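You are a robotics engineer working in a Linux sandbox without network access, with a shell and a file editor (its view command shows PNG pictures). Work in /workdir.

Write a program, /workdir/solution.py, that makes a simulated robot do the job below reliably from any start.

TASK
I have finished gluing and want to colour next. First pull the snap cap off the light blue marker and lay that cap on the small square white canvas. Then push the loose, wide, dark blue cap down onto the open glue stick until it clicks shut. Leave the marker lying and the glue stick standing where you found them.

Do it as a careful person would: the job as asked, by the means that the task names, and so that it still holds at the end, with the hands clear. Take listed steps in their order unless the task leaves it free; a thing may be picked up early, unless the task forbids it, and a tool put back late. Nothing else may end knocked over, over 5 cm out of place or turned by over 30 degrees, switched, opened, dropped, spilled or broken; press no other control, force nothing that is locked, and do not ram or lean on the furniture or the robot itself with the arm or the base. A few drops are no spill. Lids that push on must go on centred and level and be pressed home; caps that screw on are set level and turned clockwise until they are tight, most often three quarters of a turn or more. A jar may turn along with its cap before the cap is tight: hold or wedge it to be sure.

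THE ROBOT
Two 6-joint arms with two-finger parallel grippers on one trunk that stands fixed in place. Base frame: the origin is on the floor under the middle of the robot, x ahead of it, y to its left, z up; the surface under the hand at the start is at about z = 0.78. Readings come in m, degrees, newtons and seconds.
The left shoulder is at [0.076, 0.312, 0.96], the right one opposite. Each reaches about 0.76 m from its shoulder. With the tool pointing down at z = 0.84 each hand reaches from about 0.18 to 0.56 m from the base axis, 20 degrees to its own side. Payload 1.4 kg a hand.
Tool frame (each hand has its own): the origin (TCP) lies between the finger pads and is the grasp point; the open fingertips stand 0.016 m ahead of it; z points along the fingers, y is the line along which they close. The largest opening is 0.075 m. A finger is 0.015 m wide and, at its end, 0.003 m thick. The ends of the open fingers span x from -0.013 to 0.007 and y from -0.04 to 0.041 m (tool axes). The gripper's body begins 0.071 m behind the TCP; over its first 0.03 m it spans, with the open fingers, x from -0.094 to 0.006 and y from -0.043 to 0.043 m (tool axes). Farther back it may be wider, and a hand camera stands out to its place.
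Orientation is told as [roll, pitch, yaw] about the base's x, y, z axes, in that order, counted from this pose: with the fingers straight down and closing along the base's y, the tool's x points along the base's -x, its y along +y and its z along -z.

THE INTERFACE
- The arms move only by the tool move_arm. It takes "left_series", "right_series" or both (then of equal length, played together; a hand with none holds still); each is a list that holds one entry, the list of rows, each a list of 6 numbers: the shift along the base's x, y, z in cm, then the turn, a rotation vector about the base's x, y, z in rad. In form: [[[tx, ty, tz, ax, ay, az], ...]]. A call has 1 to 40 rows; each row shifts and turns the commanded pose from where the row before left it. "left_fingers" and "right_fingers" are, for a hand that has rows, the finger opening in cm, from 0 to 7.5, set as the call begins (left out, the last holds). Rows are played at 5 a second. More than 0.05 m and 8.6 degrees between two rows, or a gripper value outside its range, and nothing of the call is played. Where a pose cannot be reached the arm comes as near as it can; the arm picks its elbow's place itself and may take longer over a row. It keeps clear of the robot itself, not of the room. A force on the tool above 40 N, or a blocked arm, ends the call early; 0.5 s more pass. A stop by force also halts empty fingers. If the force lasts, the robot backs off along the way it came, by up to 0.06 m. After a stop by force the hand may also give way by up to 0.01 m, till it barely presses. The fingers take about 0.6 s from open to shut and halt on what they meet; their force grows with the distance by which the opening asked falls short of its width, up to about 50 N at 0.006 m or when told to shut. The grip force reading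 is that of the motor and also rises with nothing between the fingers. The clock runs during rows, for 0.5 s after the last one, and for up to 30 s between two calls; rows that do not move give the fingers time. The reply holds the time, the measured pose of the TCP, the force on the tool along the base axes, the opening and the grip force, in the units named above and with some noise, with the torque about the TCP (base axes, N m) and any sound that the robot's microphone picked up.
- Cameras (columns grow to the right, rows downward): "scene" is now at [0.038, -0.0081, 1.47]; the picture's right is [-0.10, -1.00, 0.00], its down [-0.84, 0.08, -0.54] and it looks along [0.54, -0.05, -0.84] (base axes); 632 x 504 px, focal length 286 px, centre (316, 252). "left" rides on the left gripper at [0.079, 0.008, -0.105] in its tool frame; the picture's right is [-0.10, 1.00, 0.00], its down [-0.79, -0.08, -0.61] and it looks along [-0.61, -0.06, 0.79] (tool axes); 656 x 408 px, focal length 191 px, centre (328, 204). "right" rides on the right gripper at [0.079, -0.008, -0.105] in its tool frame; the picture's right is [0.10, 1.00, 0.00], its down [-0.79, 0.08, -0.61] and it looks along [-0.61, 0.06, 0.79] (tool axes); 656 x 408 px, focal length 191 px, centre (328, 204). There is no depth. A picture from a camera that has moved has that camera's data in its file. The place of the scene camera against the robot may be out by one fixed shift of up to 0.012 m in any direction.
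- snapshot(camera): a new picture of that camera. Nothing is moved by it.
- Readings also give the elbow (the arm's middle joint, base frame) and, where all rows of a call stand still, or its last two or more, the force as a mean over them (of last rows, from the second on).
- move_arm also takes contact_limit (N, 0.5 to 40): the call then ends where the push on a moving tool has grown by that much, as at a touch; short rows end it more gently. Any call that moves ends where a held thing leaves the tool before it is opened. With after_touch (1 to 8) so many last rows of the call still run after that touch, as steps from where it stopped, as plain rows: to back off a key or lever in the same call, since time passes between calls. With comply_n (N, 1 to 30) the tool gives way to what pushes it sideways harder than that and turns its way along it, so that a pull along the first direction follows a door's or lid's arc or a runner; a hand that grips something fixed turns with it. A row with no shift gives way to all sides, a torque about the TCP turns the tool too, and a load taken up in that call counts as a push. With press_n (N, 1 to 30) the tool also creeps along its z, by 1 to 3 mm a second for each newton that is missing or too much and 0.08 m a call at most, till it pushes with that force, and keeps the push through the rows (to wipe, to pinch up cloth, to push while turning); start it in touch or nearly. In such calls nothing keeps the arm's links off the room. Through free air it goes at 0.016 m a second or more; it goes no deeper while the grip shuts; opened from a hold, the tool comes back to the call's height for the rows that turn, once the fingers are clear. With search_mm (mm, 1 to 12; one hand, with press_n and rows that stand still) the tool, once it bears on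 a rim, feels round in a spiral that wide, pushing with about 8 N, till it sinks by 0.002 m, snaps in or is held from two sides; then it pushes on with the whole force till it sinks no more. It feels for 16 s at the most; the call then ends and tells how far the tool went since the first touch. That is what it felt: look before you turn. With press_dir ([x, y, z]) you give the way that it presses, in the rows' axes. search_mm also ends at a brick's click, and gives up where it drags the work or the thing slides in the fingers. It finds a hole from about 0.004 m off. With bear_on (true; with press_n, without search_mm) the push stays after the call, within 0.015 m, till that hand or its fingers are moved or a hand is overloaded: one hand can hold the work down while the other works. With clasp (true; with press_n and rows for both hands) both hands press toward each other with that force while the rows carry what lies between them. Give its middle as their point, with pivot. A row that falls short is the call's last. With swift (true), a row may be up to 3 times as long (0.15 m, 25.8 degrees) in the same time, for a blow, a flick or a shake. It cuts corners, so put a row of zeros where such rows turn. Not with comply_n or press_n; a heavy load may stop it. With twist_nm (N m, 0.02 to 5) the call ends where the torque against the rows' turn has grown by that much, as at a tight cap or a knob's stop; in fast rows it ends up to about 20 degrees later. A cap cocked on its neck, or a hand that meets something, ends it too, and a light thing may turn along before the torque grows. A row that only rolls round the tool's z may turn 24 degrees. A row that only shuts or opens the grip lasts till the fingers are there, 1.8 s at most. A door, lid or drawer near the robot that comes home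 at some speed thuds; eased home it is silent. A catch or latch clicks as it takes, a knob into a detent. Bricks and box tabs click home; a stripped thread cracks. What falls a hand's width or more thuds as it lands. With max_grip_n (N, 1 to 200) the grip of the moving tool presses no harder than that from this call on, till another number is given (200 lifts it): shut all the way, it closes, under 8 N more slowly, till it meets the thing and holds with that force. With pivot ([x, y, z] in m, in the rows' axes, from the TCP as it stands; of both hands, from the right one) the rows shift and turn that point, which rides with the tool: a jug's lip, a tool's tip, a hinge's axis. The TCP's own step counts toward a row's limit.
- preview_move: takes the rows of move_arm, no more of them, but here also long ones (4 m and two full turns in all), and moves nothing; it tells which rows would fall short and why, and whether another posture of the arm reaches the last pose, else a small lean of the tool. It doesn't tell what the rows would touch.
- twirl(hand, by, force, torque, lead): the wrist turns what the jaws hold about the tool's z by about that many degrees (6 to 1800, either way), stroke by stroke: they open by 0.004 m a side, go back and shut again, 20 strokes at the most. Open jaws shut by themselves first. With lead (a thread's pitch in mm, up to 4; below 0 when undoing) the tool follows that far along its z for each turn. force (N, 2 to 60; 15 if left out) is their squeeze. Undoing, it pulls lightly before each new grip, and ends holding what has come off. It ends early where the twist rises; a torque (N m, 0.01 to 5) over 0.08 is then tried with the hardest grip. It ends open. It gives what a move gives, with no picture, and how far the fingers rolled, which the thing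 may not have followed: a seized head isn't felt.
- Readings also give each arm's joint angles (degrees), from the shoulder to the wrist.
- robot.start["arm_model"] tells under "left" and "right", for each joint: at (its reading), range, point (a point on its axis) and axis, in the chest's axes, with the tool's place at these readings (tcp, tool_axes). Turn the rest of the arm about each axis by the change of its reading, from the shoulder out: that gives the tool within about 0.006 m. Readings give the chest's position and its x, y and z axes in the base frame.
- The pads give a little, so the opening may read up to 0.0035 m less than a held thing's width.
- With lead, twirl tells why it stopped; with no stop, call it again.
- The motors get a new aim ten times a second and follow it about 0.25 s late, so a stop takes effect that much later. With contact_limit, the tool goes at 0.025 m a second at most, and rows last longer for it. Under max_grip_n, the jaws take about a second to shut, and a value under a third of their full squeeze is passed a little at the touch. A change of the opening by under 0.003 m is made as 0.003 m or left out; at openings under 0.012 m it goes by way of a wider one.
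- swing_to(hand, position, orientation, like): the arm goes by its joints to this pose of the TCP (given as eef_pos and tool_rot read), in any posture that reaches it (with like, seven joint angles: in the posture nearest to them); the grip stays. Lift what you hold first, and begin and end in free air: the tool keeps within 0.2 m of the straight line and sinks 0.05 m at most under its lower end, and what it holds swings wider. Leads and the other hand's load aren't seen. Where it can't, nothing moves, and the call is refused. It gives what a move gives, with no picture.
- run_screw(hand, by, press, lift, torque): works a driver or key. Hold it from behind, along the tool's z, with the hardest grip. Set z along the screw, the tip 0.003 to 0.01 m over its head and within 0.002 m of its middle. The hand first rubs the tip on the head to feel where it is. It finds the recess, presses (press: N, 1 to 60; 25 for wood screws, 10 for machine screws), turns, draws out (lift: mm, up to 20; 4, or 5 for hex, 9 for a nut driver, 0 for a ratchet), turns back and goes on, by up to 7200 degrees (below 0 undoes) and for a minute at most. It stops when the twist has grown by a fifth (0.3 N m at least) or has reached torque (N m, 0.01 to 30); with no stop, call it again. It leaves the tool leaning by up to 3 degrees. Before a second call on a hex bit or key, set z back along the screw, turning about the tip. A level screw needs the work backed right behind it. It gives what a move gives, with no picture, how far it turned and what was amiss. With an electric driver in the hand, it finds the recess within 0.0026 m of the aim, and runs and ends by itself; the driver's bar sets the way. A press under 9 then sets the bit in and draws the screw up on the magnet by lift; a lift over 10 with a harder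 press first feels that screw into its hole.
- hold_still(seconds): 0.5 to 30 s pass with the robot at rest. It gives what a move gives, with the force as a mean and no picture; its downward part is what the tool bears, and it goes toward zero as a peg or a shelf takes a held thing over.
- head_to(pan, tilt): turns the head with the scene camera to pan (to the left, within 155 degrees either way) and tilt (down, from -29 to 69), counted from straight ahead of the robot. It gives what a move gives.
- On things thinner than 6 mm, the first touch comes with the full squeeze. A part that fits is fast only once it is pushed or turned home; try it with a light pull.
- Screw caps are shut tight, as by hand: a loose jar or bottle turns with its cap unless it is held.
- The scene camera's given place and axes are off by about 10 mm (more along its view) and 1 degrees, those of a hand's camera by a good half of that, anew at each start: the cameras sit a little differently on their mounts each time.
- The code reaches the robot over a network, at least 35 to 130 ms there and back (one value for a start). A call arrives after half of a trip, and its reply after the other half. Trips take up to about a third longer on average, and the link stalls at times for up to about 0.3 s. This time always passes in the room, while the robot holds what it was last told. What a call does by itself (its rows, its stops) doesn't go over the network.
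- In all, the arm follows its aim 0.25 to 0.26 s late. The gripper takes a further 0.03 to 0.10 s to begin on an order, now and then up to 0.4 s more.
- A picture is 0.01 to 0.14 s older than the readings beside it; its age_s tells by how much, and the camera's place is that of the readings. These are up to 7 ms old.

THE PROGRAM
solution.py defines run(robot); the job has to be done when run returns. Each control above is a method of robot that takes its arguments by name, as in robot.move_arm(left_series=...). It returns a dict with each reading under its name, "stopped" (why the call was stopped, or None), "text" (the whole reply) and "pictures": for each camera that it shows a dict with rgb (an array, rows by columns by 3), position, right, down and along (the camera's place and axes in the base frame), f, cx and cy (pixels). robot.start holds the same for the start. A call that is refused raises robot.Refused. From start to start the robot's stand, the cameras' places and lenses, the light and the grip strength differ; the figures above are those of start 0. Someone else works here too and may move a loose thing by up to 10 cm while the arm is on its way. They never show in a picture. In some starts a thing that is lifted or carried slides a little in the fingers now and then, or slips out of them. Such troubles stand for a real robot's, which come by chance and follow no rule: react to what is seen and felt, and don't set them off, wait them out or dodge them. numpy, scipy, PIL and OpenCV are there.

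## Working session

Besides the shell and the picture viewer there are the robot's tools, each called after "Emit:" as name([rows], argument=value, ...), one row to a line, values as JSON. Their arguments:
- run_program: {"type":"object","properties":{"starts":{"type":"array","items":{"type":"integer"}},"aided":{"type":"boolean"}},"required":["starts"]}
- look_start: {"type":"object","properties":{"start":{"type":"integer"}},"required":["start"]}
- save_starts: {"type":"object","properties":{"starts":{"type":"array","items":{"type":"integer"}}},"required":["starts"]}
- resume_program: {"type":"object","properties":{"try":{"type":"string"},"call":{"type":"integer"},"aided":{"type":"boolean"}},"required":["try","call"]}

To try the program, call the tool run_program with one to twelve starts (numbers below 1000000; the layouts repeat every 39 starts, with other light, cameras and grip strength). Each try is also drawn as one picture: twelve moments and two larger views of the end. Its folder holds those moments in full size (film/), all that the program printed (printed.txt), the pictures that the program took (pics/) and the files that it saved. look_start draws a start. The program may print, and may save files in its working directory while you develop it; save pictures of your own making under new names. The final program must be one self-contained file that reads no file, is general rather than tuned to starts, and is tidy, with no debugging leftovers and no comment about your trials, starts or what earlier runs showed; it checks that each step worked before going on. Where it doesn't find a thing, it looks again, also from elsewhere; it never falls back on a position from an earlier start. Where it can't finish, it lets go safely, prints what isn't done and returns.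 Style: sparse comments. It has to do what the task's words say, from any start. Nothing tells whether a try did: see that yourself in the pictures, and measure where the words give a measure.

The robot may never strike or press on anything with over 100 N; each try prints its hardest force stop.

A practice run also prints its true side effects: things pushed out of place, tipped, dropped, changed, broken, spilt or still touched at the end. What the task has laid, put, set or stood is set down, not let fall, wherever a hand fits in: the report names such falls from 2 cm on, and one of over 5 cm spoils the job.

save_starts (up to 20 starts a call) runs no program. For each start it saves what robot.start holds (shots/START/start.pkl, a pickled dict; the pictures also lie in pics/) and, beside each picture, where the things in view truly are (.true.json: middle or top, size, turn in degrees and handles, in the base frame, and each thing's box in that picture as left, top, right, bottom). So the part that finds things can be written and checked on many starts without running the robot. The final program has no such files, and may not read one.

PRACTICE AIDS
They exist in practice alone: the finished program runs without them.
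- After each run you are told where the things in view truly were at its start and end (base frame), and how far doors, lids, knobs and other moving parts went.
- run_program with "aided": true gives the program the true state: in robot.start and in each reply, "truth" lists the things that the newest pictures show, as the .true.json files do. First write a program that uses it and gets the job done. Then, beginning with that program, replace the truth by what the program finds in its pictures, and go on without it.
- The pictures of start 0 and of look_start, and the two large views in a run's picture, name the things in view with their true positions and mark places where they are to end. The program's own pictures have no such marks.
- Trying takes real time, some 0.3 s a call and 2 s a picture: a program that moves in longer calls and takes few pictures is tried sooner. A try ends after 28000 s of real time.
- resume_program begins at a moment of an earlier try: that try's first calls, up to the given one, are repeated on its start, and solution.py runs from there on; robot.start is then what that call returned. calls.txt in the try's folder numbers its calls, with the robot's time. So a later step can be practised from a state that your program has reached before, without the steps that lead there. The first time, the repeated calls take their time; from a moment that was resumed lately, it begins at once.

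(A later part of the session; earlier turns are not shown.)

```bash
cd /workdir; cat dev/p1_core.py
```

```text
"""Uncap the marker, lay its cap on the canvas, then cap the glue stick.

The arms' readings are some degrees off, so every hand picture is fitted to the outlines of the
things in view. One filter keeps both the places of the things and the errors of arms and cameras.
"""
from collections import namedtuple

import cv2
import numpy as np
from scipy import ndimage
from scipy.spatial.transform import Rotation

TABLE = 0.78
EYE = np.eye(3)
UP = EYE[2]
DOWN = np.diag([-1.0, 1.0, -1.0])
HANDS = ("left", "right")

# Sizes, m.
CANVAS_HALF, CANVAS_HIGH = 0.063, 0.016
PEN_RADIUS, PEN_LENGTH, CAP_LENGTH = 0.0071, 0.1465, 0.034
LID_RADIUS, LID_HIGH = 0.0129, 0.0235
STICK_RADIUS, STICK_HIGH, STICK_SHOULDER = 0.0128, 0.0853, 0.068
TIP = np.array([0.006, 0.0017, 0.0155])
FINGER = np.array([[0.006, 0, 0.016], [-0.007, 0, 0.016], [0.006, 0.003, 0.016], [-0.007, 0.003, 0.016],
                   [-0.008, 0, -0.066], [-0.078, 0, -0.066], [-0.008, 0.024, -0.05], [-0.03, 0.034, -0.066],
                   [-0.07, 0.034, -0.066]])

# Colour weights by which the inside of an outline exceeds its outside.
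BLUE, LILAC = np.array([-1.0, 0, 1]), np.array([0.3, -1, 0.7])
BRIGHT, DARK, EITHER = np.array([0.4, 0.4, 0.2]), np.array([-0.5, -0.5, 0]), np.zeros(3)

# Round things as sections along their own z: from, to, radius, colour, colours of the lower and upper rim.
SECTIONS = {
    "stick": [(0.0, 0.0102, 0.0125, DARK, BLUE, DARK), (0.0585, 0.0667, STICK_RADIUS, DARK, DARK, DARK),
              (0.0773, STICK_HIGH, 0.009, LILAC, LILAC, LILAC)],
    "lid": [(0.0, LID_HIGH, LID_RADIUS, BLUE, BLUE, BLUE)],
    "marker": [(0.0, PEN_LENGTH, PEN_RADIUS, BLUE, BLUE, BLUE)],
    "barrel": [(0.0, PEN_LENGTH - CAP_LENGTH, PEN_RADIUS, BLUE, BLUE, None)],
    "cap": [(0.0, CAP_LENGTH, PEN_RADIUS, BLUE, BLUE, BLUE)],
}
COLOUR = {"stick": "lilac", "lid": "navy", "marker": "sky", "barrel": "sky", "cap": "sky"}

Frame = namedtuple("Frame", "p R jac")


class Unfinished(Exception):
    pass


def norm(v):
    return float(np.linalg.norm(v))


def unit(v):
    return v / max(norm(v), 1e-12)


def turn(vector):
    return cv2.Rodrigues(np.asarray(vector, float))[0]


def turn_between(start, end):
    return Rotation.from_matrix(end @ start.T).as_rotvec()


def swing(a, b):
    """The shortest turn from direction a to direction b."""
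    axis = np.cross(a, b)
    return turn(unit(axis) * np.arctan2(norm(axis), a @ b))


def skew(v):
    return np.array([[0, -v[2], v[1]], [v[2], 0, -v[0]], [-v[1], v[0], 0]])


def attitude(yaw, lean, roll=0.0):
    """Tool axes with the fingers leaning from straight down toward the heading yaw (degrees)."""
    return Rotation.from_euler("xyz", [roll, -lean, yaw], degrees=True).as_matrix() @ DOWN


def heading(v):
    return float(np.degrees(np.arctan2(v[1], v[0])))


def level(degrees):
    return np.array([np.cos(np.radians(degrees)), np.sin(np.radians(degrees)), 0.0])


def lying(axis):
    axis = level(heading(axis))
    return np.column_stack([np.cross(UP, axis), UP, axis])


def outline(name, eye):
    """Edge samples of a thing seen from eye (its own frame): point, tangent, outward, colour."""
    rows = []
    if name == "canvas":
        for out in (EYE[0], EYE[1], -EYE[0], -EYE[1]):
            near, along = eye @ out > CANVAS_HALF, np.cross(UP, out)
            middle = out * (CANVAS_HALF + (0.0005 if near else -0.0004)) + UP * CANVAS_HIGH
            rows += [np.r_[middle + along * s, along, out, BRIGHT if near else EITHER]
                     for s in np.linspace(-0.055, 0.055, 14)]
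        return np.array(rows)
    toward = unit(eye * [1, 1, 0])
    across = np.cross(UP, toward)
    slim = COLOUR[name] == "sky"
    for low, high, radius, colour, low_rim, high_rim in SECTIONS[name]:
        graze = np.arccos(min(radius / max(norm(eye[:2]), 1e-6), 0.95))
        count = int(np.clip((high - low) / 0.003, 3, 20))
        for angle in (graze, -graze):
            out = np.cos(angle) * toward + np.sin(angle) * across
            rows += [np.r_[out * radius + UP * z, UP, out, colour]
                     for z in np.linspace(low + 0.0015, high - 0.0015, count)]
        for z, sign, rim in ((low, -1, low_rim), (high, 1, high_rim)):
            if rim is None:
                continue
            face_shows = rim is not DARK and (eye[2] - z) * sign > 0 and (name != "stick" or sign > 0)
            middle, span = (np.pi, np.pi - graze) if face_shows else (0.0, graze)
            for angle in middle + span * (np.linspace(-0.35, 0.35, 4) if slim else np.linspace(-0.8, 0.8, 9)):
                out = np.cos(angle) * toward + np.sin(angle) * across
                rows.append(np.r_[out * radius * (0.9 if slim else 1) + UP * z, np.cross(UP, out), UP * sign, rim])
    return np.array(rows)


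class Picture:
    """A white-balanced picture with colour masks."""

    def __init__(self, shot):
        raw = shot["rgb"].astype(np.float32)
        self.frame = Frame(np.array(shot["position"], float),
                           np.array([shot["right"], shot["down"], shot["along"]], float).T, None)
        self.f, self.centre = shot["f"], np.array([shot["cx"], shot["cy"]]) - 0.5
        self.size = np.array(raw.shape[1::-1])
        pixels = cv2.blur(raw, (3, 3))[::4, ::4].reshape(-1, 3)
        pixels = pixels[(pixels.min(1) > 45) & (pixels.max(1) < 248)]
        chroma = np.log(pixels[:, [0, 2]] / pixels[:, [1]])
        cast = np.median(chroma, 0)
        for width in (0.12, 0.08, 0.06, 0.06):
            near = np.linalg.norm(chroma - cast, axis=1) < width
            cast = chroma[near].mean(0) if near.any() else cast
        rgb = raw * np.exp([-cast[0], 0, -cast[1]]).astype(np.float32)
        clipped = np.clip((raw.min(2, keepdims=True) - 200) / 40, 0, 1)
        self.rgb = rgb * (1 - clipped) + clipped * rgb.mean(2, keepdims=True)
        r, g, b = cv2.split(cv2.GaussianBlur(self.rgb, (0, 0), 0.7))
        excess = b - np.minimum(r, g)
        strength, hue = excess / (b + 25), (g - r) / np.maximum(excess, 1)
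        self.masks = {"sky": (strength > 0.2) & (hue > 0.36) & (hue < 0.95) & (b > 50),
                      "navy": (strength > 0.25) & (hue > -0.12) & (hue <= 0.36),
                      "lilac": (strength > 0.13) & (hue < -0.15) & (hue > -0.95) & (b > 70)}
        self.grey = (r + g + b) / 3
        black = (self.grey < 0.42 * np.median(pixels)) & (strength < 0.15)
        self.black = cv2.morphologyEx(black.astype(np.uint8), cv2.MORPH_OPEN, np.ones((4, 4)))
        self.hidden = cv2.dilate(self.black, np.ones((5, 5)))

    def project(self, camera, points):
        local = (points - camera.p) @ camera.R
        return self.centre + self.f * local[..., :2] / np.maximum(local[..., 2:], 1e-3)

    def on_plane(self, camera, pixels, z):
        flat = (np.asarray(pixels, float) - self.centre) / self.f
        rays = np.concatenate([flat, np.ones_like(flat[..., :1])], -1) @ camera.R.T
        return camera.p + rays * (z - camera.p[2]) / np.minimum(rays[..., 2:], -1e-3)

    def shows(self, pixels):
        inside = ((pixels > 3) & (pixels < self.size - 4)).all(-1)
        at = np.clip(np.round(pixels), 0, self.size - 1).astype(int)
        return inside & (self.hidden[at[..., 1], at[..., 0]] == 0)

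    def sample(self, image, pixels):
        pixels = np.clip(pixels, -1e4, 1e4).astype(np.float32)
        return cv2.remap(image, pixels[..., 0], pixels[..., 1], cv2.INTER_LINEAR, borderMode=cv2.BORDER_REPLICATE)

    def edges(self, camera, thing, rows, reach):
        """Seeks each outline sample along its normal: found pixel, normal, in view, found."""
        points = thing.p + rows[:, :3] @ thing.R.T
        at = self.project(camera, points)
        along = self.project(camera, points + 1e-4 * rows[:, 3:6] @ thing.R.T) - at
        along /= np.linalg.norm(along, axis=1, keepdims=True) + 1e-12
        normal = along[:, ::-1] * [1, -1]
        outward = self.project(camera, points + 1e-4 * rows[:, 6:9] @ thing.R.T) - at
        normal *= np.where((normal * outward).sum(1, keepdims=True) < 0, -1, 1)
        steps = np.arange(-round(2 * reach) - 4, round(2 * reach) + 5) / 2
        line = at[:, None] + normal[:, None] * steps[:, None]
        profile = sum(self.sample(self.rgb, line + k * along[:, None]) for k in (-1, 0, 1)) / 3
        fall = -2 * ndimage.gaussian_filter1d(profile, 1.5, axis=1, order=1, mode="nearest")
        colour = rows[:, 9:]
        fall = np.where(colour.any(1)[:, None], np.einsum("nsk,nk->ns", fall, colour), np.abs(fall @ BRIGHT))
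        score = fall * np.exp(-0.5 * (steps / (0.8 * reach)) ** 2)
        crease = (colour == BRIGHT).all(1)
        score[crease] = np.where(fall[crease] > 4, 100 - steps, score[crease])
        score[:, 1:-1] *= (fall[:, 1:-1] >= fall[:, :-2]) & (fall[:, 1:-1] >= fall[:, 2:])
        row, best = np.arange(len(at)), score[:, 4:-4].argmax(1) + 4
        before, peak, after = (fall[row, best + k] for k in (-1, 0, 1))
        offset = steps[best] + 0.25 * np.clip((before - after) / np.minimum(before - 2 * peak + after, -1e-6), -1, 1)
        found = at + normal * offset[:, None]
        in_view = self.shows(at) & ((points - camera.p) @ camera.R[:, 2] > 0.02)
        return found, normal, in_view, in_view & self.shows(found) & (score[row, best] > 0) & (peak > 3)

    def fingertips(self):
        """Pixels of the two open fingertips, or None."""
        left, top, zoom = 225, 140, 4
        grey = cv2.resize(self.grey[top:250, left:431], None, fx=zoom, fy=zoom, interpolation=cv2.INTER_CUBIC)
        black = np.percentile(grey[-80:], 10)
        tips = []
        for first in (0, grey.shape[1] // 2):
            half = grey[:, first:first + grey.shape[1] // 2]
            limit = (black + np.percentile(half[:160], 25)) / 2
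            for _ in range(2):
                mask = cv2.morphologyEx((half < limit).astype(np.uint8), cv2.MORPH_OPEN, np.ones((5, 5)))
                labels = cv2.connectedComponents(mask)[1]
                foot = labels[-30:][labels[-30:] > 0]
                if not foot.size:
                    return None
                ys, xs = np.nonzero(labels == np.bincount(foot).argmax())
                x, y = xs[ys < ys.min() + 8].mean(), ys.min()
                if y < 20 or np.ptp(xs[ys < y + 12]) > 9 * zoom:
                    return None
                around = half[y - 20:y + 40, max(int(x) - 24, 0):int(x) + 24]
                limit = (np.percentile(around, 8) + np.median(around[:12])) / 2
            tips.append([(x + first + 0.5) / zoom - 0.5 + left, y / zoom - 0.5 + top])
        return np.array(tips)

    def blobs(self, colour):
        count, labels, stats, _ = cv2.connectedComponentsWithStats(self.masks[colour].astype(np.uint8))
        return [np.argwhere(labels == k)[:, ::-1].astype(float) for k in range(1, count) if stats[k, 4] >= 6]

    def candidates(self, camera, name, near, radius):
        """Poses on the table, within radius of near, at which the picture shows the whole thing."""
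        if name == "canvas":
            return self.squares(camera, near, radius)
        low, high, thick = SECTIONS[name][-1][:3]
        found = []
        for blob in self.blobs(COLOUR[name]):
            if COLOUR[name] == "sky":
                points = self.on_plane(camera, blob, max(near[2], TABLE + thick))
                middle = points.mean(0)
                if norm(middle - near) > radius + high:
                    continue
                axis = np.linalg.svd(points - middle, full_matrices=False)[2][0]
                ends = np.percentile((points - middle) @ axis, [0.5, 99.5])
                if not 0.8 * high < ends[1] - ends[0] < 1.2 * high + 0.025:
                    continue
                middle = middle + axis * ends.mean()
                pose = Frame(middle - axis * high / 2, lying(axis), None)
            else:
                middle = self.on_plane(camera, blob.mean(0), TABLE + (low + high) / 2)
                pose = Frame(np.r_[middle[:2], TABLE], EYE, None)
            ring = [level(a) * thick + UP * z for a in range(0, 360, 30) for z in (low, high)]
            hull = cv2.convexHull(self.project(camera, pose.p + np.array(ring) @ pose.R.T).astype(np.float32))
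            ratio = len(blob) / max(cv2.contourArea(hull), 1)
            if 0.4 < ratio < 2.3 and norm((middle - near)[:2]) < radius:
                found.append((abs(np.log(ratio)) + 4 * norm((middle - near)[:2]), pose))
        return [pose for _, pose in sorted(found, key=lambda entry: entry[0])]

    def squares(self, camera, near, radius):
        """Seeks a plain bright square of the canvas's size in a top view of its plane."""
        cell = 0.002
        ticks = np.arange(-radius - 0.11, radius + 0.11, cell)
        grid = np.stack([*np.meshgrid(near[0] + ticks, near[1] + ticks, indexing="ij"),
                         np.full((len(ticks),) * 2, TABLE + CANVAS_HIGH)], -1)
        pixels = self.project(camera, grid)
        valid = self.shows(pixels) & ((grid - camera.p) @ camera.R[:, 2] > 0.02)
        top = np.log(self.sample(self.grey, pixels) + 10)
        rough = np.minimum(np.abs(top - cv2.GaussianBlur(top, (0, 0), 3)), 0.05)
        u, v = np.meshgrid(*[np.arange(-53, 54) * cell] * 2, indexing="ij")

        def mean(image, where):
            return cv2.filter2D(image.astype(np.float32), -1, (where / where.sum()).astype(np.float32))

        best = (0.03, None)
        for yaw in range(-45, 45, 5):
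            c, s, _ = level(yaw)
            a, b = c * u + s * v, c * v - s * u
            inner = np.maximum(np.abs(a), np.abs(b)) < CANVAS_HALF - 0.012
            face, steps = mean(top, inner), []
            for out, along in ((a, b), (-a, b), (b, a), (-b, a)):
                side, beyond = np.abs(along) < CANVAS_HALF - 0.008, out - CANVAS_HALF
                inside, outside = side & (np.abs(beyond + 0.006) < 0.005), side & (np.abs(beyond - 0.006) < 0.005)
                step = np.minimum(mean(top, inside), face) - mean(top, outside)
                steps.append(np.where(mean(valid, inside | outside) > 0.7, step, -1))
            score = np.min(steps, 0) + 0.2 * np.mean(steps, 0) - 4 * mean(rough, inner)
            score[np.linalg.norm(grid[..., :2] - near[:2], axis=2) > radius] = -1
            at = np.unravel_index(score.argmax(), score.shape)
            if score[at] > best[0]:
                best = (score[at], Frame(np.r_[grid[at][:2], TABLE], turn(UP * np.radians(yaw)), None))
        return [best[1]] if best[1] else []


class Arm:
    """Kinematics and last readings of one arm."""

    def __init__(self, start, name):
        model = start["arm_model"][name]
        axes, chest = np.array(start["chest axes"]).T, np.array(start["chest position"])
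        self.name = name
        self.used = [k for k, (low, high) in enumerate(model["range"]) if high > low]
        self.zero, self.limits = np.radians(model["at"])[self.used], np.radians(model["range"])[self.used]
        self.points = np.array(model["point"])[self.used] @ axes.T + chest
        self.axes = np.array([unit(axes @ model["axis"][k]) for k in self.used])
        self.home = chest + axes @ model["tcp"], axes @ np.array(model["tool_axes"]).T
        self.q, self.play = self.zero, np.zeros(6)
        self.read(start)
        self.aim = self.p, self.R
        lens = Picture(start["pictures"][name]).frame
        self.lens = self.R.T @ (lens.p - self.p), self.R.T @ lens.R

    def read(self, reply):
        q = np.radians(reply[self.name + "_joint angles"])[self.used]
        slack = np.radians([0.16, 0.03, 0.03, 0.04, 0.06, 0.07])
        self.play, self.q = np.clip(self.play - (q - self.q), -slack, slack), q
        self.p = np.array(reply[self.name + "_eef_pos"], float)
        self.R = Rotation.from_euler("xyz", reply[self.name + "_tool_rot"], degrees=True).as_matrix() @ DOWN
        self.width = reply[self.name + "_gripper_width"]
        self.force = np.array(reply[self.name + "_contact_force"], float)
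        self.basis = self.error_basis(q)

    def forward(self, q):
        R, t, axes, points = EYE, np.zeros(3), [], []
        for axis, point, angle in zip(self.axes, self.points, q - self.zero):
            axes.append(R @ axis)
            points.append(R @ point + t)
            step = turn(axis * angle)
            t, R = t + R @ (point - step @ point), R @ step
        p = R @ self.home[0] + t
        return p, R @ self.home[1], np.vstack([np.cross(axes, p - np.array(points)).T, np.transpose(axes)])

    def solve(self, p, R, margin=4.0):
        """Joint angles nearest to a pose, and whether they reach it."""
        low, high = self.limits[:, 0] + np.radians(margin), self.limits[:, 1] - np.radians(margin)
        low[2] = max(low[2], np.radians(30))
        q, weight = np.clip(self.zero, low, high), np.array([1, 1, 1, 0.2, 0.2, 0.2])
        for _ in range(40):
            at, axes, jac = self.forward(q)
            miss, jac = np.r_[p - at, turn_between(axes, R)] * weight, jac * weight[:, None]
            if norm(miss) < 3e-4:
                return q, True
            step = np.linalg.solve(jac.T @ jac + 2e-4 * np.eye(6), jac.T @ miss)
            q = np.clip(q + step * min(1, 0.4 / np.abs(step).max()), low, high)
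        return q, False

    def error_basis(self, q):
        """Twist of the tool for each error: joint zeros, shift and turn of the shoulder, slop."""
        p, _, jac = self.forward(q)
        return np.hstack([jac, np.block([[EYE, -skew(p - self.points[0])], [0 * EYE, EYE]]), np.eye(6)])


class World:
    """Iterated Kalman filter over the errors of arms and hand cameras and the poses of the things."""

    ARM = np.r_[np.radians([0.8, 1.2, 1.2, 3, 2, 2.5]), 0.012, 0.006, 0.005, np.radians([0.6, 0.6, 0.3])]
    SLOP = np.r_[[0.0013] * 3, np.radians([0.22] * 3)]
    STANDING = np.array([0.03, 0.03, 1e-4, 0.002, 0.002, 0.15])
    LYING = np.array([0.03, 2e-4, 0.03, 0.002, 0.15, 1e-3])

    def __init__(self, start):
        self.arms = {hand: Arm(start, hand) for hand in HANDS}
        sizes = [(hand + part, size) for hand in HANDS for part, size in (("", 18), (" lens", 6))]
        self.slots, count = {}, 0
        for name, size in sizes + [(name, 6) for name in ("canvas", *SECTIONS)]:
            self.slots[name], count = slice(count, count + size), count + size
        self.x, self.P = np.zeros(count), np.eye(count)
        self.things = {}
        for hand in HANDS:
            self.reset(hand, np.r_[self.ARM, self.SLOP])
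            self.reset(hand + " lens", np.r_[[0.01] * 3, np.radians([0.5] * 3)])

    def reset(self, name, spread):
        slot = self.slots[name]
        self.x[slot], self.P[slot], self.P[:, slot] = 0, 0, 0
        self.P[slot, slot] = np.diag(np.square(spread))

    def loosen(self, name, spread):
        self.P[self.slots[name], self.slots[name]] += np.diag(np.square(spread))

    def read(self, reply):
        for hand, arm in self.arms.items():
            p, R = arm.p, arm.R
            arm.read(reply)
            way = norm(arm.p - p) + 0.15 * norm(turn_between(R, arm.R))
            keep, slop = np.exp(-way / 0.08), slice(self.slots[hand].stop - 6, self.slots[hand].stop)
            self.x[slop] *= keep
            self.P[slop] *= keep
            self.P[:, slop] *= keep
            self.P[slop, slop] += np.diag(self.SLOP ** 2) * (1 - keep ** 2)

    def put(self, name, p, R, spread=None, hand=None):
        """Sets a thing's pose anew, on the table or riding in a hand."""
        if hand:
            tool = self.tool(hand)
            p, R = tool.R.T @ (p - tool.p), tool.R.T @ R
        if spread is None:
            spread = self.LYING if COLOUR.get(name) == "sky" else self.STANDING
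        self.things[name] = (hand, np.array(p, float), R)
        self.reset(name, spread)

    def tool(self, hand):
        arm, jac = self.arms[hand], np.zeros((6, len(self.x)))
        jac[:, self.slots[hand]] = arm.basis
        twist = jac @ self.x + arm.basis[:, :6] @ arm.play
        return Frame(arm.p + twist[:3], turn(twist[3:]) @ arm.R, jac)

    def attached(self, parent, p, R, name):
        slot, axes = self.slots[name], parent.R @ R
        offset, jac = parent.R @ p + axes @ self.x[slot][:3], parent.jac.copy()
        jac[:3] -= skew(offset) @ jac[3:]
        jac[:, slot] += np.kron(np.eye(2), axes)
        return Frame(parent.p + offset, axes @ turn(self.x[slot][3:]), jac)

    def camera(self, hand):
        return self.attached(self.tool(hand), *self.arms[hand].lens, hand + " lens")

    def thing(self, name):
        hand, p, R = self.things[name]
        parent = self.tool(hand) if hand else Frame(np.zeros(3), EYE, np.zeros((6, len(self.x))))
        return self.attached(parent, p, R, name)

    def middle(self, name):
        pose = self.thing(name)
        return pose.p + pose.R[:, 2] * (0 if name == "canvas" else SECTIONS[name][-1][1] / 2)

    def reading_for(self, hand, p, R):
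        """What the arm reads when its tool truly has this pose."""
        arm, errors = self.arms[hand], self.x[self.slots[hand]].copy()
        errors[12:] *= np.exp(-norm(p - self.tool(hand).p) / 0.08)
        read = p, R
        for _ in range(2):
            basis = arm.error_basis(arm.solve(*read, margin=0)[0])
            twist = basis @ errors + basis[:, :6] @ arm.play
            read = p - twist[:3], turn(-twist[3:]) @ R
        return read

    def residuals(self, picture, camera, body, local, pixels, normals):
        """Misfits along the normals of a body's points against pixels, and their derivatives."""
        points = body.p + local @ body.R.T
        seen = (points - camera.p) @ camera.R
        depth = np.maximum(seen[:, 2:], 0.01)
        slope = np.c_[normals, -(normals * seen[:, :2]).sum(1, keepdims=True) / depth] * picture.f / depth
        slope = slope @ camera.R.T
        jac = (np.c_[slope, np.cross(points - body.p, slope)] @ body.jac
               - np.c_[slope, np.cross(points - camera.p, slope)] @ camera.jac)
        return ((picture.project(camera, points) - pixels) * normals).sum(1), jac

    def pins(self, picture, hand, body, local, pixels):
        return self.residuals(picture, self.camera(hand), body, np.repeat(local, 2, 0), np.repeat(pixels, 2, 0),
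                              np.tile(np.eye(2), (len(local), 1)))

    def step(self, prior, terms):
        """One Gauss-Newton step from weighted terms; returns the covariance that they leave."""
        misfit, jac = np.concatenate([t[0] for t in terms]), np.vstack([t[1] for t in terms])
        covariance = np.linalg.solve(np.eye(len(self.x)) + self.P @ jac.T @ jac, self.P)
        self.x = prior + covariance @ jac.T @ (jac @ (self.x - prior) - misfit)
        return (covariance + covariance.T) / 2

    def fit_fingertips(self, hand, pixels, picture):
        half = self.arms[hand].width / 2 + TIP[1]
        local, prior = np.array([[TIP[0], -half, TIP[2]], [TIP[0], half, TIP[2]]]), self.x.copy()
        for _ in range(4):
            misfit, jac = self.pins(picture, hand, self.tool(hand), local, pixels)
            covariance = self.step(prior, [(misfit / 0.4, jac / 0.4)])
        change = (self.x - prior)[self.slots[hand + " lens"]]
        spread = np.sqrt(np.diag(self.P)[self.slots[hand + " lens"]])
        if np.abs(misfit).max() > 1 or (np.abs(change) > 4 * spread).any():
            self.x = prior
            return False
        self.P = covariance
        return True

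    def hide_fingers(self, hand, picture):
        camera = self.camera(hand)
        for other, arm in self.arms.items():
            tool = self.tool(other)
            for sign in (-1, 1):
                points = tool.p + ((FINGER + [0, arm.width / 2, 0]) * [1, sign, 1]) @ tool.R.T
                if ((points - camera.p) @ camera.R[:, 2]).min() > 0.01:
                    hull = cv2.convexHull(np.round(picture.project(camera, points)).astype(np.int32))
                    cv2.fillConvexPoly(picture.hidden, hull, 1)
                    cv2.polylines(picture.hidden, [hull], True, 1, 2)

    def anchors(self, name):
        if name == "canvas":
            return np.array([level(a) * CANVAS_HALF * 2 ** 0.5 + UP * CANVAS_HIGH for a in range(45, 360, 90)])
        low, high = SECTIONS[name][-1][:2]
        return np.outer([low, high] if COLOUR[name] == "sky" else [(low + high) / 2], UP)

    def matched(self, name, pose):
        """Of the poses that look the same, the one nearest to what is known."""
        if name not in self.things:
            return pose
        known = self.thing(name)
        if name == "canvas":
            quarters = round((heading(known.R[:, 0]) - heading(pose.R[:, 0])) / 90)
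            return Frame(pose.p, turn(UP * quarters * np.pi / 2) @ pose.R, None)
        if known.R[:, 2] @ pose.R[:, 2] < 0 and COLOUR[name] == "sky":
            return Frame(pose.p + pose.R[:, 2] * SECTIONS[name][0][1], lying(-pose.R[:, 2]), None)
        return pose

    def sight(self, hand, picture, name, pose):
        """Pixels that pin a thing found at pose; if it isn't where it was, it is set anew."""
        camera, local = self.camera(hand), self.anchors(name)
        pixels = picture.project(camera, pose.p + local @ pose.R.T)
        noise = 2 + (0.005 if len(local) > 1 else 0.003) * picture.f / norm(pose.p - camera.p)
        misfit, jac = self.pins(picture, hand, self.thing(name), local, pixels)
        if misfit @ np.linalg.solve(jac @ self.P @ jac.T + noise ** 2 * np.eye(len(jac)), misfit) > 6:
            self.put(name, pose.p, pose.R)
        return local, pixels, noise

    def edge_term(self, hand, picture, name, reach):
        camera, body = self.camera(hand), self.thing(name)
        rows = outline(name, body.R.T @ (camera.p - body.p))
        pixels, normals, in_view, found = picture.edges(camera, body, rows, reach)
        misfit, jac = self.residuals(picture, camera, body, rows[found, :3], pixels[found], normals[found])
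        weight = 1 / np.sqrt(1 + (misfit / (0.3 * reach)) ** 2) / (0.35 * reach)
        # Blur swells or shrinks a whole outline: that part of the misfit counts less.
        total = max(weight @ weight, 1e-9)
        damp = (1 - 1 / np.sqrt(1 + 0.2 ** 2 * total)) / total
        whiten = (np.eye(len(weight)) - damp * np.outer(weight, weight)) * weight
        return (whiten @ misfit, whiten @ jac), int((np.abs(misfit) < 1).sum()), int(in_view.sum())

    def blur_of(self, hand, picture, name, covariance):
        """How uncertain a thing's place in the picture is, in pixels."""
        local = self.anchors(name)
        jac = self.pins(picture, hand, self.thing(name), local, np.zeros((len(local), 2)))[1]
        return float(np.sqrt(np.median(np.diag(jac @ covariance @ jac.T))))

    def fit(self, hand, picture, found):
        """Fits the outlines, leaving out things that disagree; returns the things confirmed."""
        before, names = (self.x.copy(), self.P.copy(), dict(self.things)), list(self.things)
        while True:
            self.x, self.P, self.things = before[0].copy(), before[1].copy(), dict(before[2])
            pinned = {name: self.sight(hand, picture, name, found[name]) for name in names if name in found}
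            prior, covariance = self.x.copy(), self.P
            for _ in range(3 if pinned else 0):
                covariance = self.step(prior, [
                    [part / noise for part in self.pins(picture, hand, self.thing(name), local, pixels)]
                    for name, (local, pixels, noise) in pinned.items()])
            tally, widest = {}, {}
            for reach in (10, 8, 6, 5, 4, 3, 2.5, 2, 2, 2):
                for name in set(names) - set(widest):
                    blur = self.blur_of(hand, picture, name, covariance)
                    if name in pinned or blur < 6:
                        widest[name] = 4 + 2 * blur
                terms = []
                for name in widest:
                    term, *tally[name] = self.edge_term(hand, picture, name, min(reach, widest[name]))
                    terms.append(term)
                covariance = self.step(prior, terms) if terms else covariance
            share = {name: fitting / in_view if fitting >= 14 else 0
                     for name, (fitting, in_view) in tally.items() if in_view or name in pinned}
            if min(share.values(), default=1) > 0.55:
                self.P = covariance
                return set(share)
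            worst = min(share, key=share.get)
            names = [name for name in names if name != worst and share.get(name, 1) > 0.1]

    def observe(self, hand, picture, seek=()):
        """Fits a hand picture, searching it for those of seek that aren't where they were."""
        self.hide_fingers(hand, picture)
        before = self.x.copy(), self.P.copy()
        seen, found = self.fit(hand, picture, {}), {}
        camera = self.camera(hand)
        for name in set(seek) - seen:
            for pose in picture.candidates(camera, name, self.middle(name), 0.15)[:1]:
                found[name] = self.matched(name, pose)
        if found:
            self.x, self.P = before
            seen = self.fit(hand, picture, found)
        return seen
```

```bash
cd /workdir; cat dev/p2_job.py; cat dev/p9_dev.py; cat dev/mk.sh; cat dev/ov.py
```

```text
class Job:
    def __init__(self, robot):
        self.robot = robot
        self.world = World(robot.start)
        self.arms = self.world.arms
        self.tips = {hand: [] for hand in HANDS}
        for hand in HANDS:
            self.calibrate(hand, Picture(robot.start["pictures"][hand]))

    def note(self, *words):
        pass

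    # Moving

    def steer(self, goals, speed=0.15, rest=1, fingers=None, **options):
        """Leads the arms' aims to read poses, easing in and out."""
        ways = {hand: np.r_[p - self.arms[hand].aim[0], turn_between(self.arms[hand].aim[1], R)]
                for hand, (p, R) in goals.items()}
        length = max(max(norm(way[:3]), 0.25 * norm(way[3:])) for way in ways.values())
        count = int(np.clip(np.ceil(7.5 * length / min(speed, 0.17)), 1, 40 - rest))
        shares = np.diff(1 - np.cos(np.linspace(0, np.pi, count + 1))) / 2
        for hand, way in ways.items():
            rows = np.outer(np.r_[shares, np.zeros(rest)], way * [100, 100, 100, 1, 1, 1])
            options[hand + "_series"] = [rows.tolist()]
            if fingers is not None:
                options[hand + "_fingers"] = 100 * fingers
        reply = self.robot.move_arm(**options)
        self.world.read(reply)
        for hand, goal in goals.items():
            arm = self.arms[hand]
            arm.aim = (arm.p, arm.R) if reply["stopped"] else goal
        return reply

    def go(self, hand, p, R, **options):
        return self.steer({hand: self.world.reading_for(hand, p, R)}, **options)

    def shift(self, hand, step, spin=np.zeros(3), **options):
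        p, R = self.arms[hand].aim
        return self.steer({hand: (p + step, turn(spin) @ R)}, **options)

    def settle(self, hand, p, R, within=0.0015, tries=4):
        """Works off what friction leaves between the tool and a pose."""
        for _ in range(tries):
            tool = self.world.tool(hand)
            miss, spin = p - tool.p, turn_between(tool.R, R)
            if norm(miss) < within and norm(spin) < 10 * within:
                break
            self.shift(hand, 0.8 * miss, 0.7 * spin, speed=0.04)

    def grip(self, hand, width, **options):
        self.shift(hand, np.zeros(3), fingers=width, rest=4, **options)
        return self.arms[hand].width

    def reachable(self, hand, poses):
        return all(self.arms[hand].solve(*self.world.reading_for(hand, p, R))[1] for p, R in poses)

    def travel(self, hand, p, R, **options):
        """Goes to a pose over the top of what stands on the table."""
        tool, clear = self.world.tool(hand), TABLE + 0.135
        if tool.p[2] < clear - 0.01:
            self.go(hand, np.r_[tool.p[:2], clear], tool.R, rest=0)
        if p[2] < clear - 0.01:
            self.go(hand, np.r_[p[:2], clear], R, rest=0, **options)
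        self.go(hand, p, R, **options)

    def park(self, *hands):
        for hand in hands:
            tool = self.world.tool(hand)
            if tool.p[2] < TABLE + 0.125:
                self.go(hand, np.r_[tool.p[:2], TABLE + 0.135], tool.R, rest=0)
        self.steer({hand: (np.array([0.23, 0.36 if hand == "left" else -0.34, 0.99]), attitude(0, 10))
                    for hand in hands}, fingers=0.075)

    # Looking

    def shoot(self, camera):
        return Picture(self.robot.snapshot(camera=camera)["pictures"][camera])

    def calibrate(self, hand, picture):
        """Places a hand's camera by the fingertips, once two pictures agree on them."""
        if self.tips[hand] is None or self.arms[hand].width < 0.073:
            return
        pixels = picture.fingertips()
        if pixels is None:
            return
        for earlier in self.tips[hand]:
            if np.abs(pixels - earlier).max() < 1 and self.world.fit_fingertips(hand, (pixels + earlier) / 2, picture):
                self.tips[hand] = None
                return
        self.tips[hand].append(pixels)

    def look(self, hand, *seek):
        picture = self.shoot(hand)
        self.calibrate(hand, picture)
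        return self.world.observe(hand, picture, seek)

    def overview(self, *names):
        """Finds things with the head's camera."""
        missing = list(names)
        for pan, tilt in ((3, 53), (-20, 58), (25, 58), (0, 40)):
            self.world.read(self.robot.head_to(pan=pan, tilt=tilt))
            picture = self.shoot("scene")
            for name in list(missing):
                for pose in picture.candidates(picture.frame, name, np.array([0.45, 0.05, TABLE]), 0.38)[:1]:
                    if name == "marker" and name not in self.world.things and pose.R[0, 2] < 0:
                        pose = Frame(pose.p + pose.R[:, 2] * PEN_LENGTH, lying(-pose.R[:, 2]), None)
                    self.world.put(name, *self.world.matched(name, pose)[:2])
                    missing.remove(name)
            if not missing:
                return
        raise Unfinished("can't see: " + ", ".join(missing))

    def vantage(self, hand, point, height, swerve=0.0):
        """A pose from which the hand's camera sees a point clear of the fingers."""
        arm = self.arms[hand]
        for lean in range(8, 50, 6):
            R = attitude(0.7 * heading(point - arm.points[0]) + swerve, lean)
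            ray = R @ arm.lens[1] @ [0, -0.46, 1]
            p = point + ray * height / -ray[2] * -1 - R @ arm.lens[0]
            p[2] = max(p[2], TABLE + 0.125)
            if self.reachable(hand, [(p, R)]):
                return p, R
        raise Unfinished("out of reach")

    def survey(self, hand):
        """Lets an arm learn its errors from the canvas."""
        good = 0
        for height, swerve in ((0.24, 0), (0.2, -20), (0.22, 20), (0.27, 0), (0.25, -35)):
            self.travel(hand, *self.vantage(hand, self.world.middle("canvas"), height, swerve), fingers=0.075)
            good += "canvas" in self.look(hand, *self.world.things)
            if good >= 2 and self.tips[hand] is None:
                return
        raise Unfinished("the %s hand can't get its bearings" % hand)

    # The marker

    def pinch(self, point, axis, lean):
        """Tool pose that holds a lying rod at point, the fingertips just above its underside."""
        R = attitude(heading(axis), lean)
        depth = (0.016 * -R[2, 2] + 0.006 * -R[2, 0] - 0.0058) / -R[2, 2]
        return point - R[:, 2] * depth, R

    def pick_marker(self):
        world = self.world
        for rise, width in ((0.08, 0.075), (0.025, 0.05), (0.008, 0.05), (0, 0.05)):
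            marker = world.thing("marker")
            p, R = self.pinch(marker.p + marker.R[:, 2] * 0.02, marker.R[:, 2], 28)
            (self.travel if rise > 0.05 else self.go)("left", p + UP * rise, R, fingers=width, speed=0.15 if rise > 0.05 else 0.05)
            if rise < 0.01:
                self.settle("left", p + UP * rise, R)
            self.look("left", "marker")
        self.grip("left", 0)
        self.look("left")
        marker = world.thing("marker")
        self.home = world.tool("left")
        world.put("marker", marker.p, marker.R, [0.002, 0.002, 0.002, 0.03, 0.03, 1e-3], "left")

    def carry(self, hand, name, local, point, axis):
        """Tool pose that brings a held thing's local point to point and its z along axis."""
        tool, thing = self.world.tool(hand), self.world.thing(name)
        spin = turn(UP * np.radians(heading(axis) - heading(thing.R[:, 2]))) if abs(axis[2]) < 0.5 else EYE
        spin = swing(spin @ thing.R[:, 2], axis) @ spin
        return point + spin @ (tool.p - thing.p - thing.R @ local), spin @ tool.R

    def uncap(self):
        world = self.world
        self.shift("left", UP * 0.04, speed=0.06)
        self.look("left")
        axis, grasp = level(-90), UP * (PEN_LENGTH - 0.016)
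        spot = world.middle("canvas") + UP * (CANVAS_HIGH + PEN_RADIUS + 0.018)
        pose = self.carry("left", "marker", grasp, spot, axis)
        self.go("left", *pose, speed=0.1)
        self.settle("left", *pose)
        self.look("left")
        for rise, width in ((0.07, 0.075), (0.025, 0.05), (0, 0.05)):
            marker = world.thing("marker")
            p, R = self.pinch(marker.p + marker.R @ grasp, -marker.R[:, 2], 30)
            (self.travel if rise > 0.05 else self.go)("right", p + UP * rise, R, fingers=width, speed=0.15 if rise > 0.05 else 0.05)
            if rise < 0.01:
                self.settle("right", p + UP * rise, R)
            self.look("right")
            self.look("left")
        self.grip("right", 0)
        self.shoot("scene")
        marker = world.thing("marker")
        spread = [0.002, 0.002, 0.002, 0.04, 0.04, 1e-3]
        del world.things["marker"]
        world.put("barrel", marker.p, marker.R, spread, "left")
        world.put("cap", marker.p + marker.R[:, 2] * (PEN_LENGTH - CAP_LENGTH), marker.R, spread, "right")
        for _ in range(7):
            self.shift("right", marker.R[:, 2] * 0.008, speed=0.03)
        self.look("right")
        self.look("left")
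        self.shoot("scene")
        self.shift("left", -marker.R[:, 2] * 0.06)
        spot = world.middle("canvas") + UP * (CANVAS_HIGH + PEN_RADIUS)
        pose = self.carry("right", "cap", UP * CAP_LENGTH / 2, spot, marker.R[:, 2] * [1, 1, 0])
        for rise in (0.012, 0):
            self.go("right", pose[0] + UP * rise, pose[1], speed=0.05)
            self.settle("right", pose[0] + UP * rise, pose[1])
            self.look("right")
        self.grip("right", 0.035)
        cap = world.thing("cap")
        world.put("cap", cap.p, cap.R, spread)
        self.shift("right", UP * 0.06, speed=0.08)
        self.look("right")
        self.park("right")
        for rise in (0.035, 0.01, 0):
            self.go("left", self.home.p + UP * rise, self.home.R, speed=0.1 if rise > 0.02 else 0.04)
        self.settle("left", *self.home[:2])
        self.look("left")
        self.grip("left", 0.035)
        barrel = world.thing("barrel")
        world.put("barrel", barrel.p, barrel.R, spread)
        self.shift("left", UP * 0.08, speed=0.08)
        self.look("left")
        self.park("left")

    def work(self):
        self.park(*HANDS)
        self.overview("canvas", "marker", "stick", "lid")
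        self.survey("right")
        self.park("right")
        self.survey("left")
        self.pick_marker()
        self.uncap()
        self.shoot("scene")


def run(robot):
    Job(robot).work()


# ---- dev only
import pickle, sys, traceback, os
np.set_printoptions(precision=1, suppress=True, linewidth=220, floatmode='fixed')
LOG = []
def dlog(*a): LOG.append(' '.join(str(x) for x in a))
class Recorder:
    def __init__(s, robot):
        s._r = robot; s.start = robot.start; s.Refused = robot.Refused; s.calls = []; s.job = None
    def __getattr__(s, name):
        def f(**kw):
            try: rep = getattr(s._r, name)(**kw)
            except s.Refused as e:
                s.calls.append((name, kw, ('refused', str(e)))); dlog(len(s.calls), name, 'REFUSED', e); raise
            s.calls.append((name, kw, rep)); return rep
        return f
def caller():
    return '<'.join(f.name for f in traceback.extract_stack()[::-1] if f.name not in ('caller','steer','go','shift','look','run','<module>','work','wrap','main','_run','grip','note','shoot'))[:34]
KNOWN = ('t','stopped','text','pictures','truth','chest position','chest axes','head pan, tilt')
class DevJob(Job):
    def __init__(s, robot):
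        s.tiles = {}; super().__init__(robot)
    def note(s, *w): dlog('   #', *w)
    def steer(s, goals, **kw):
        rep = super().steer(goals, **kw)
        extra = [l for l in rep['text'].split('\n') if not l.startswith(('left_','right_','t:','chest','head pan','left joints allow','right joints allow'))]
        for h, g in goals.items():
            a = s.arms[h]
            dlog(len(s.robot.calls), 't%.0f' % rep['t'], caller(), h[0], 'tcp', s.world.tool(h).p * 1000, 'lag', (a.p - g[0]) * 1000, 'F', a.force, 'w%.1f' % (a.width * 1000), 'g%.0f' % rep[h + '_grasp_force'], rep['stopped'] or '', *extra)
        return rep
    def shoot(s, cam):
        s.pic = super().shoot(cam); s.raw = s.robot.calls[-1][2]['pictures'][cam]['rgb']; return s.pic
    def look(s, hand, *seek):
        a = s.world.tool(hand); seen = super().look(hand, *seek); b = s.world.tool(hand); n = len(s.robot.calls)
        tr = s.robot.calls[-1][2].get('truth')
        dlog(n, 'look', hand[0], sorted(seen), 'dtool', (b.p - a.p) * 1000, np.degrees(turn_between(a.R, b.R)), *[f"{k}{'@'+v[0][0] if v[0] else ''}{s.world.middle(k)*1000}" for k, v in s.world.things.items() if k in seek[:1] or v[0]])
        if tr: dlog('      truth', *[f"{t['name']}{t['centre']}{t['tilt']}" for t in tr if t['name'].startswith(('marker', 'glue')) and t['centre'][0] < .66 and t['yaw'] != -73])
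        os.makedirs('ov', exist_ok=True)
        cv2.imwrite(f'ov/{n:03d}.jpg', overlay(s.world, hand, s.pic, s.raw)[..., ::-1], [cv2.IMWRITE_JPEG_QUALITY, 92])
        return seen
def overlay(w, hand, pic, raw, z=2):
    o = cv2.resize(raw, None, fx=z, fy=z, interpolation=cv2.INTER_CUBIC); cam = w.camera(hand)
    for n in w.things:
        b = w.thing(n); rows = outline(n, b.R.T @ (cam.p - b.p)); X = b.p + rows[:, :3] @ b.R.T; u = pic.project(cam, X)
        px, nn, iv, ok = pic.edges(cam, b, rows, 2); good = ok & (np.abs(((u - px) * nn).sum(1)) < 1)
        for x, g, v in zip(u, good, iv):
            if np.abs(x).max() < 2000: cv2.circle(o, tuple(np.round((x * z + (z - 1) / 2) * 8).astype(int)), 7, (0, 255, 0) if g else (255, 0, 0) if v else (200, 200, 0), -1, cv2.LINE_AA, 3)
    return np.ascontiguousarray(o[::-1, ::-1])
_run = run
def run(robot):
    global Job
    rec = Recorder(robot); Job = DevJob
    try: _run(rec)
    except Exception: dlog(traceback.format_exc()); print(traceback.format_exc()[-600:])
    finally:
        open('log.txt', 'w').write('\n'.join(LOG) + '\n')
        if not os.environ.get('REPLAY'): pickle.dump((robot.start, rec.calls), open('calls.pkl', 'wb'))
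#!/bin/bash
cd /workdir/dev
if [ "$1" = final ]; then cat p1_core.py p2_job.py > ../solution.py; else cat p1_core.py p2_job.py $1 p9_dev.py > ../solution.py; fi
python3 -m py_compile ../solution.py; rm -rf ../__pycache__
import sys,glob
from PIL import Image, ImageDraw
run=sorted(glob.glob('/workdir/runs/'+sys.argv[1]+'*'))[-1] if not sys.argv[1].startswith('/') else sys.argv[1]; box=(440,300,880,620); ims=[]; cols=3
for a in sys.argv[2:]:
    if ',' in a: box=tuple(map(int,a.split(','))); cols=max(1,1330//(box[2]-box[0])); continue
    m=Image.open(f'{run}/ov/{int(a):03d}.jpg').crop(box); ImageDraw.Draw(m).text((3,3),a,fill=(255,255,0)); ims.append(m)
W,H=ims[0].size; cols=min(cols,len(ims)); o=Image.new('RGB',(cols*W,-(-len(ims)//cols)*H))
for i,m in enumerate(ims): o.paste(m,((i%cols)*W,(i//cols)*H))
o.save('/workdir/view/a.png')
```

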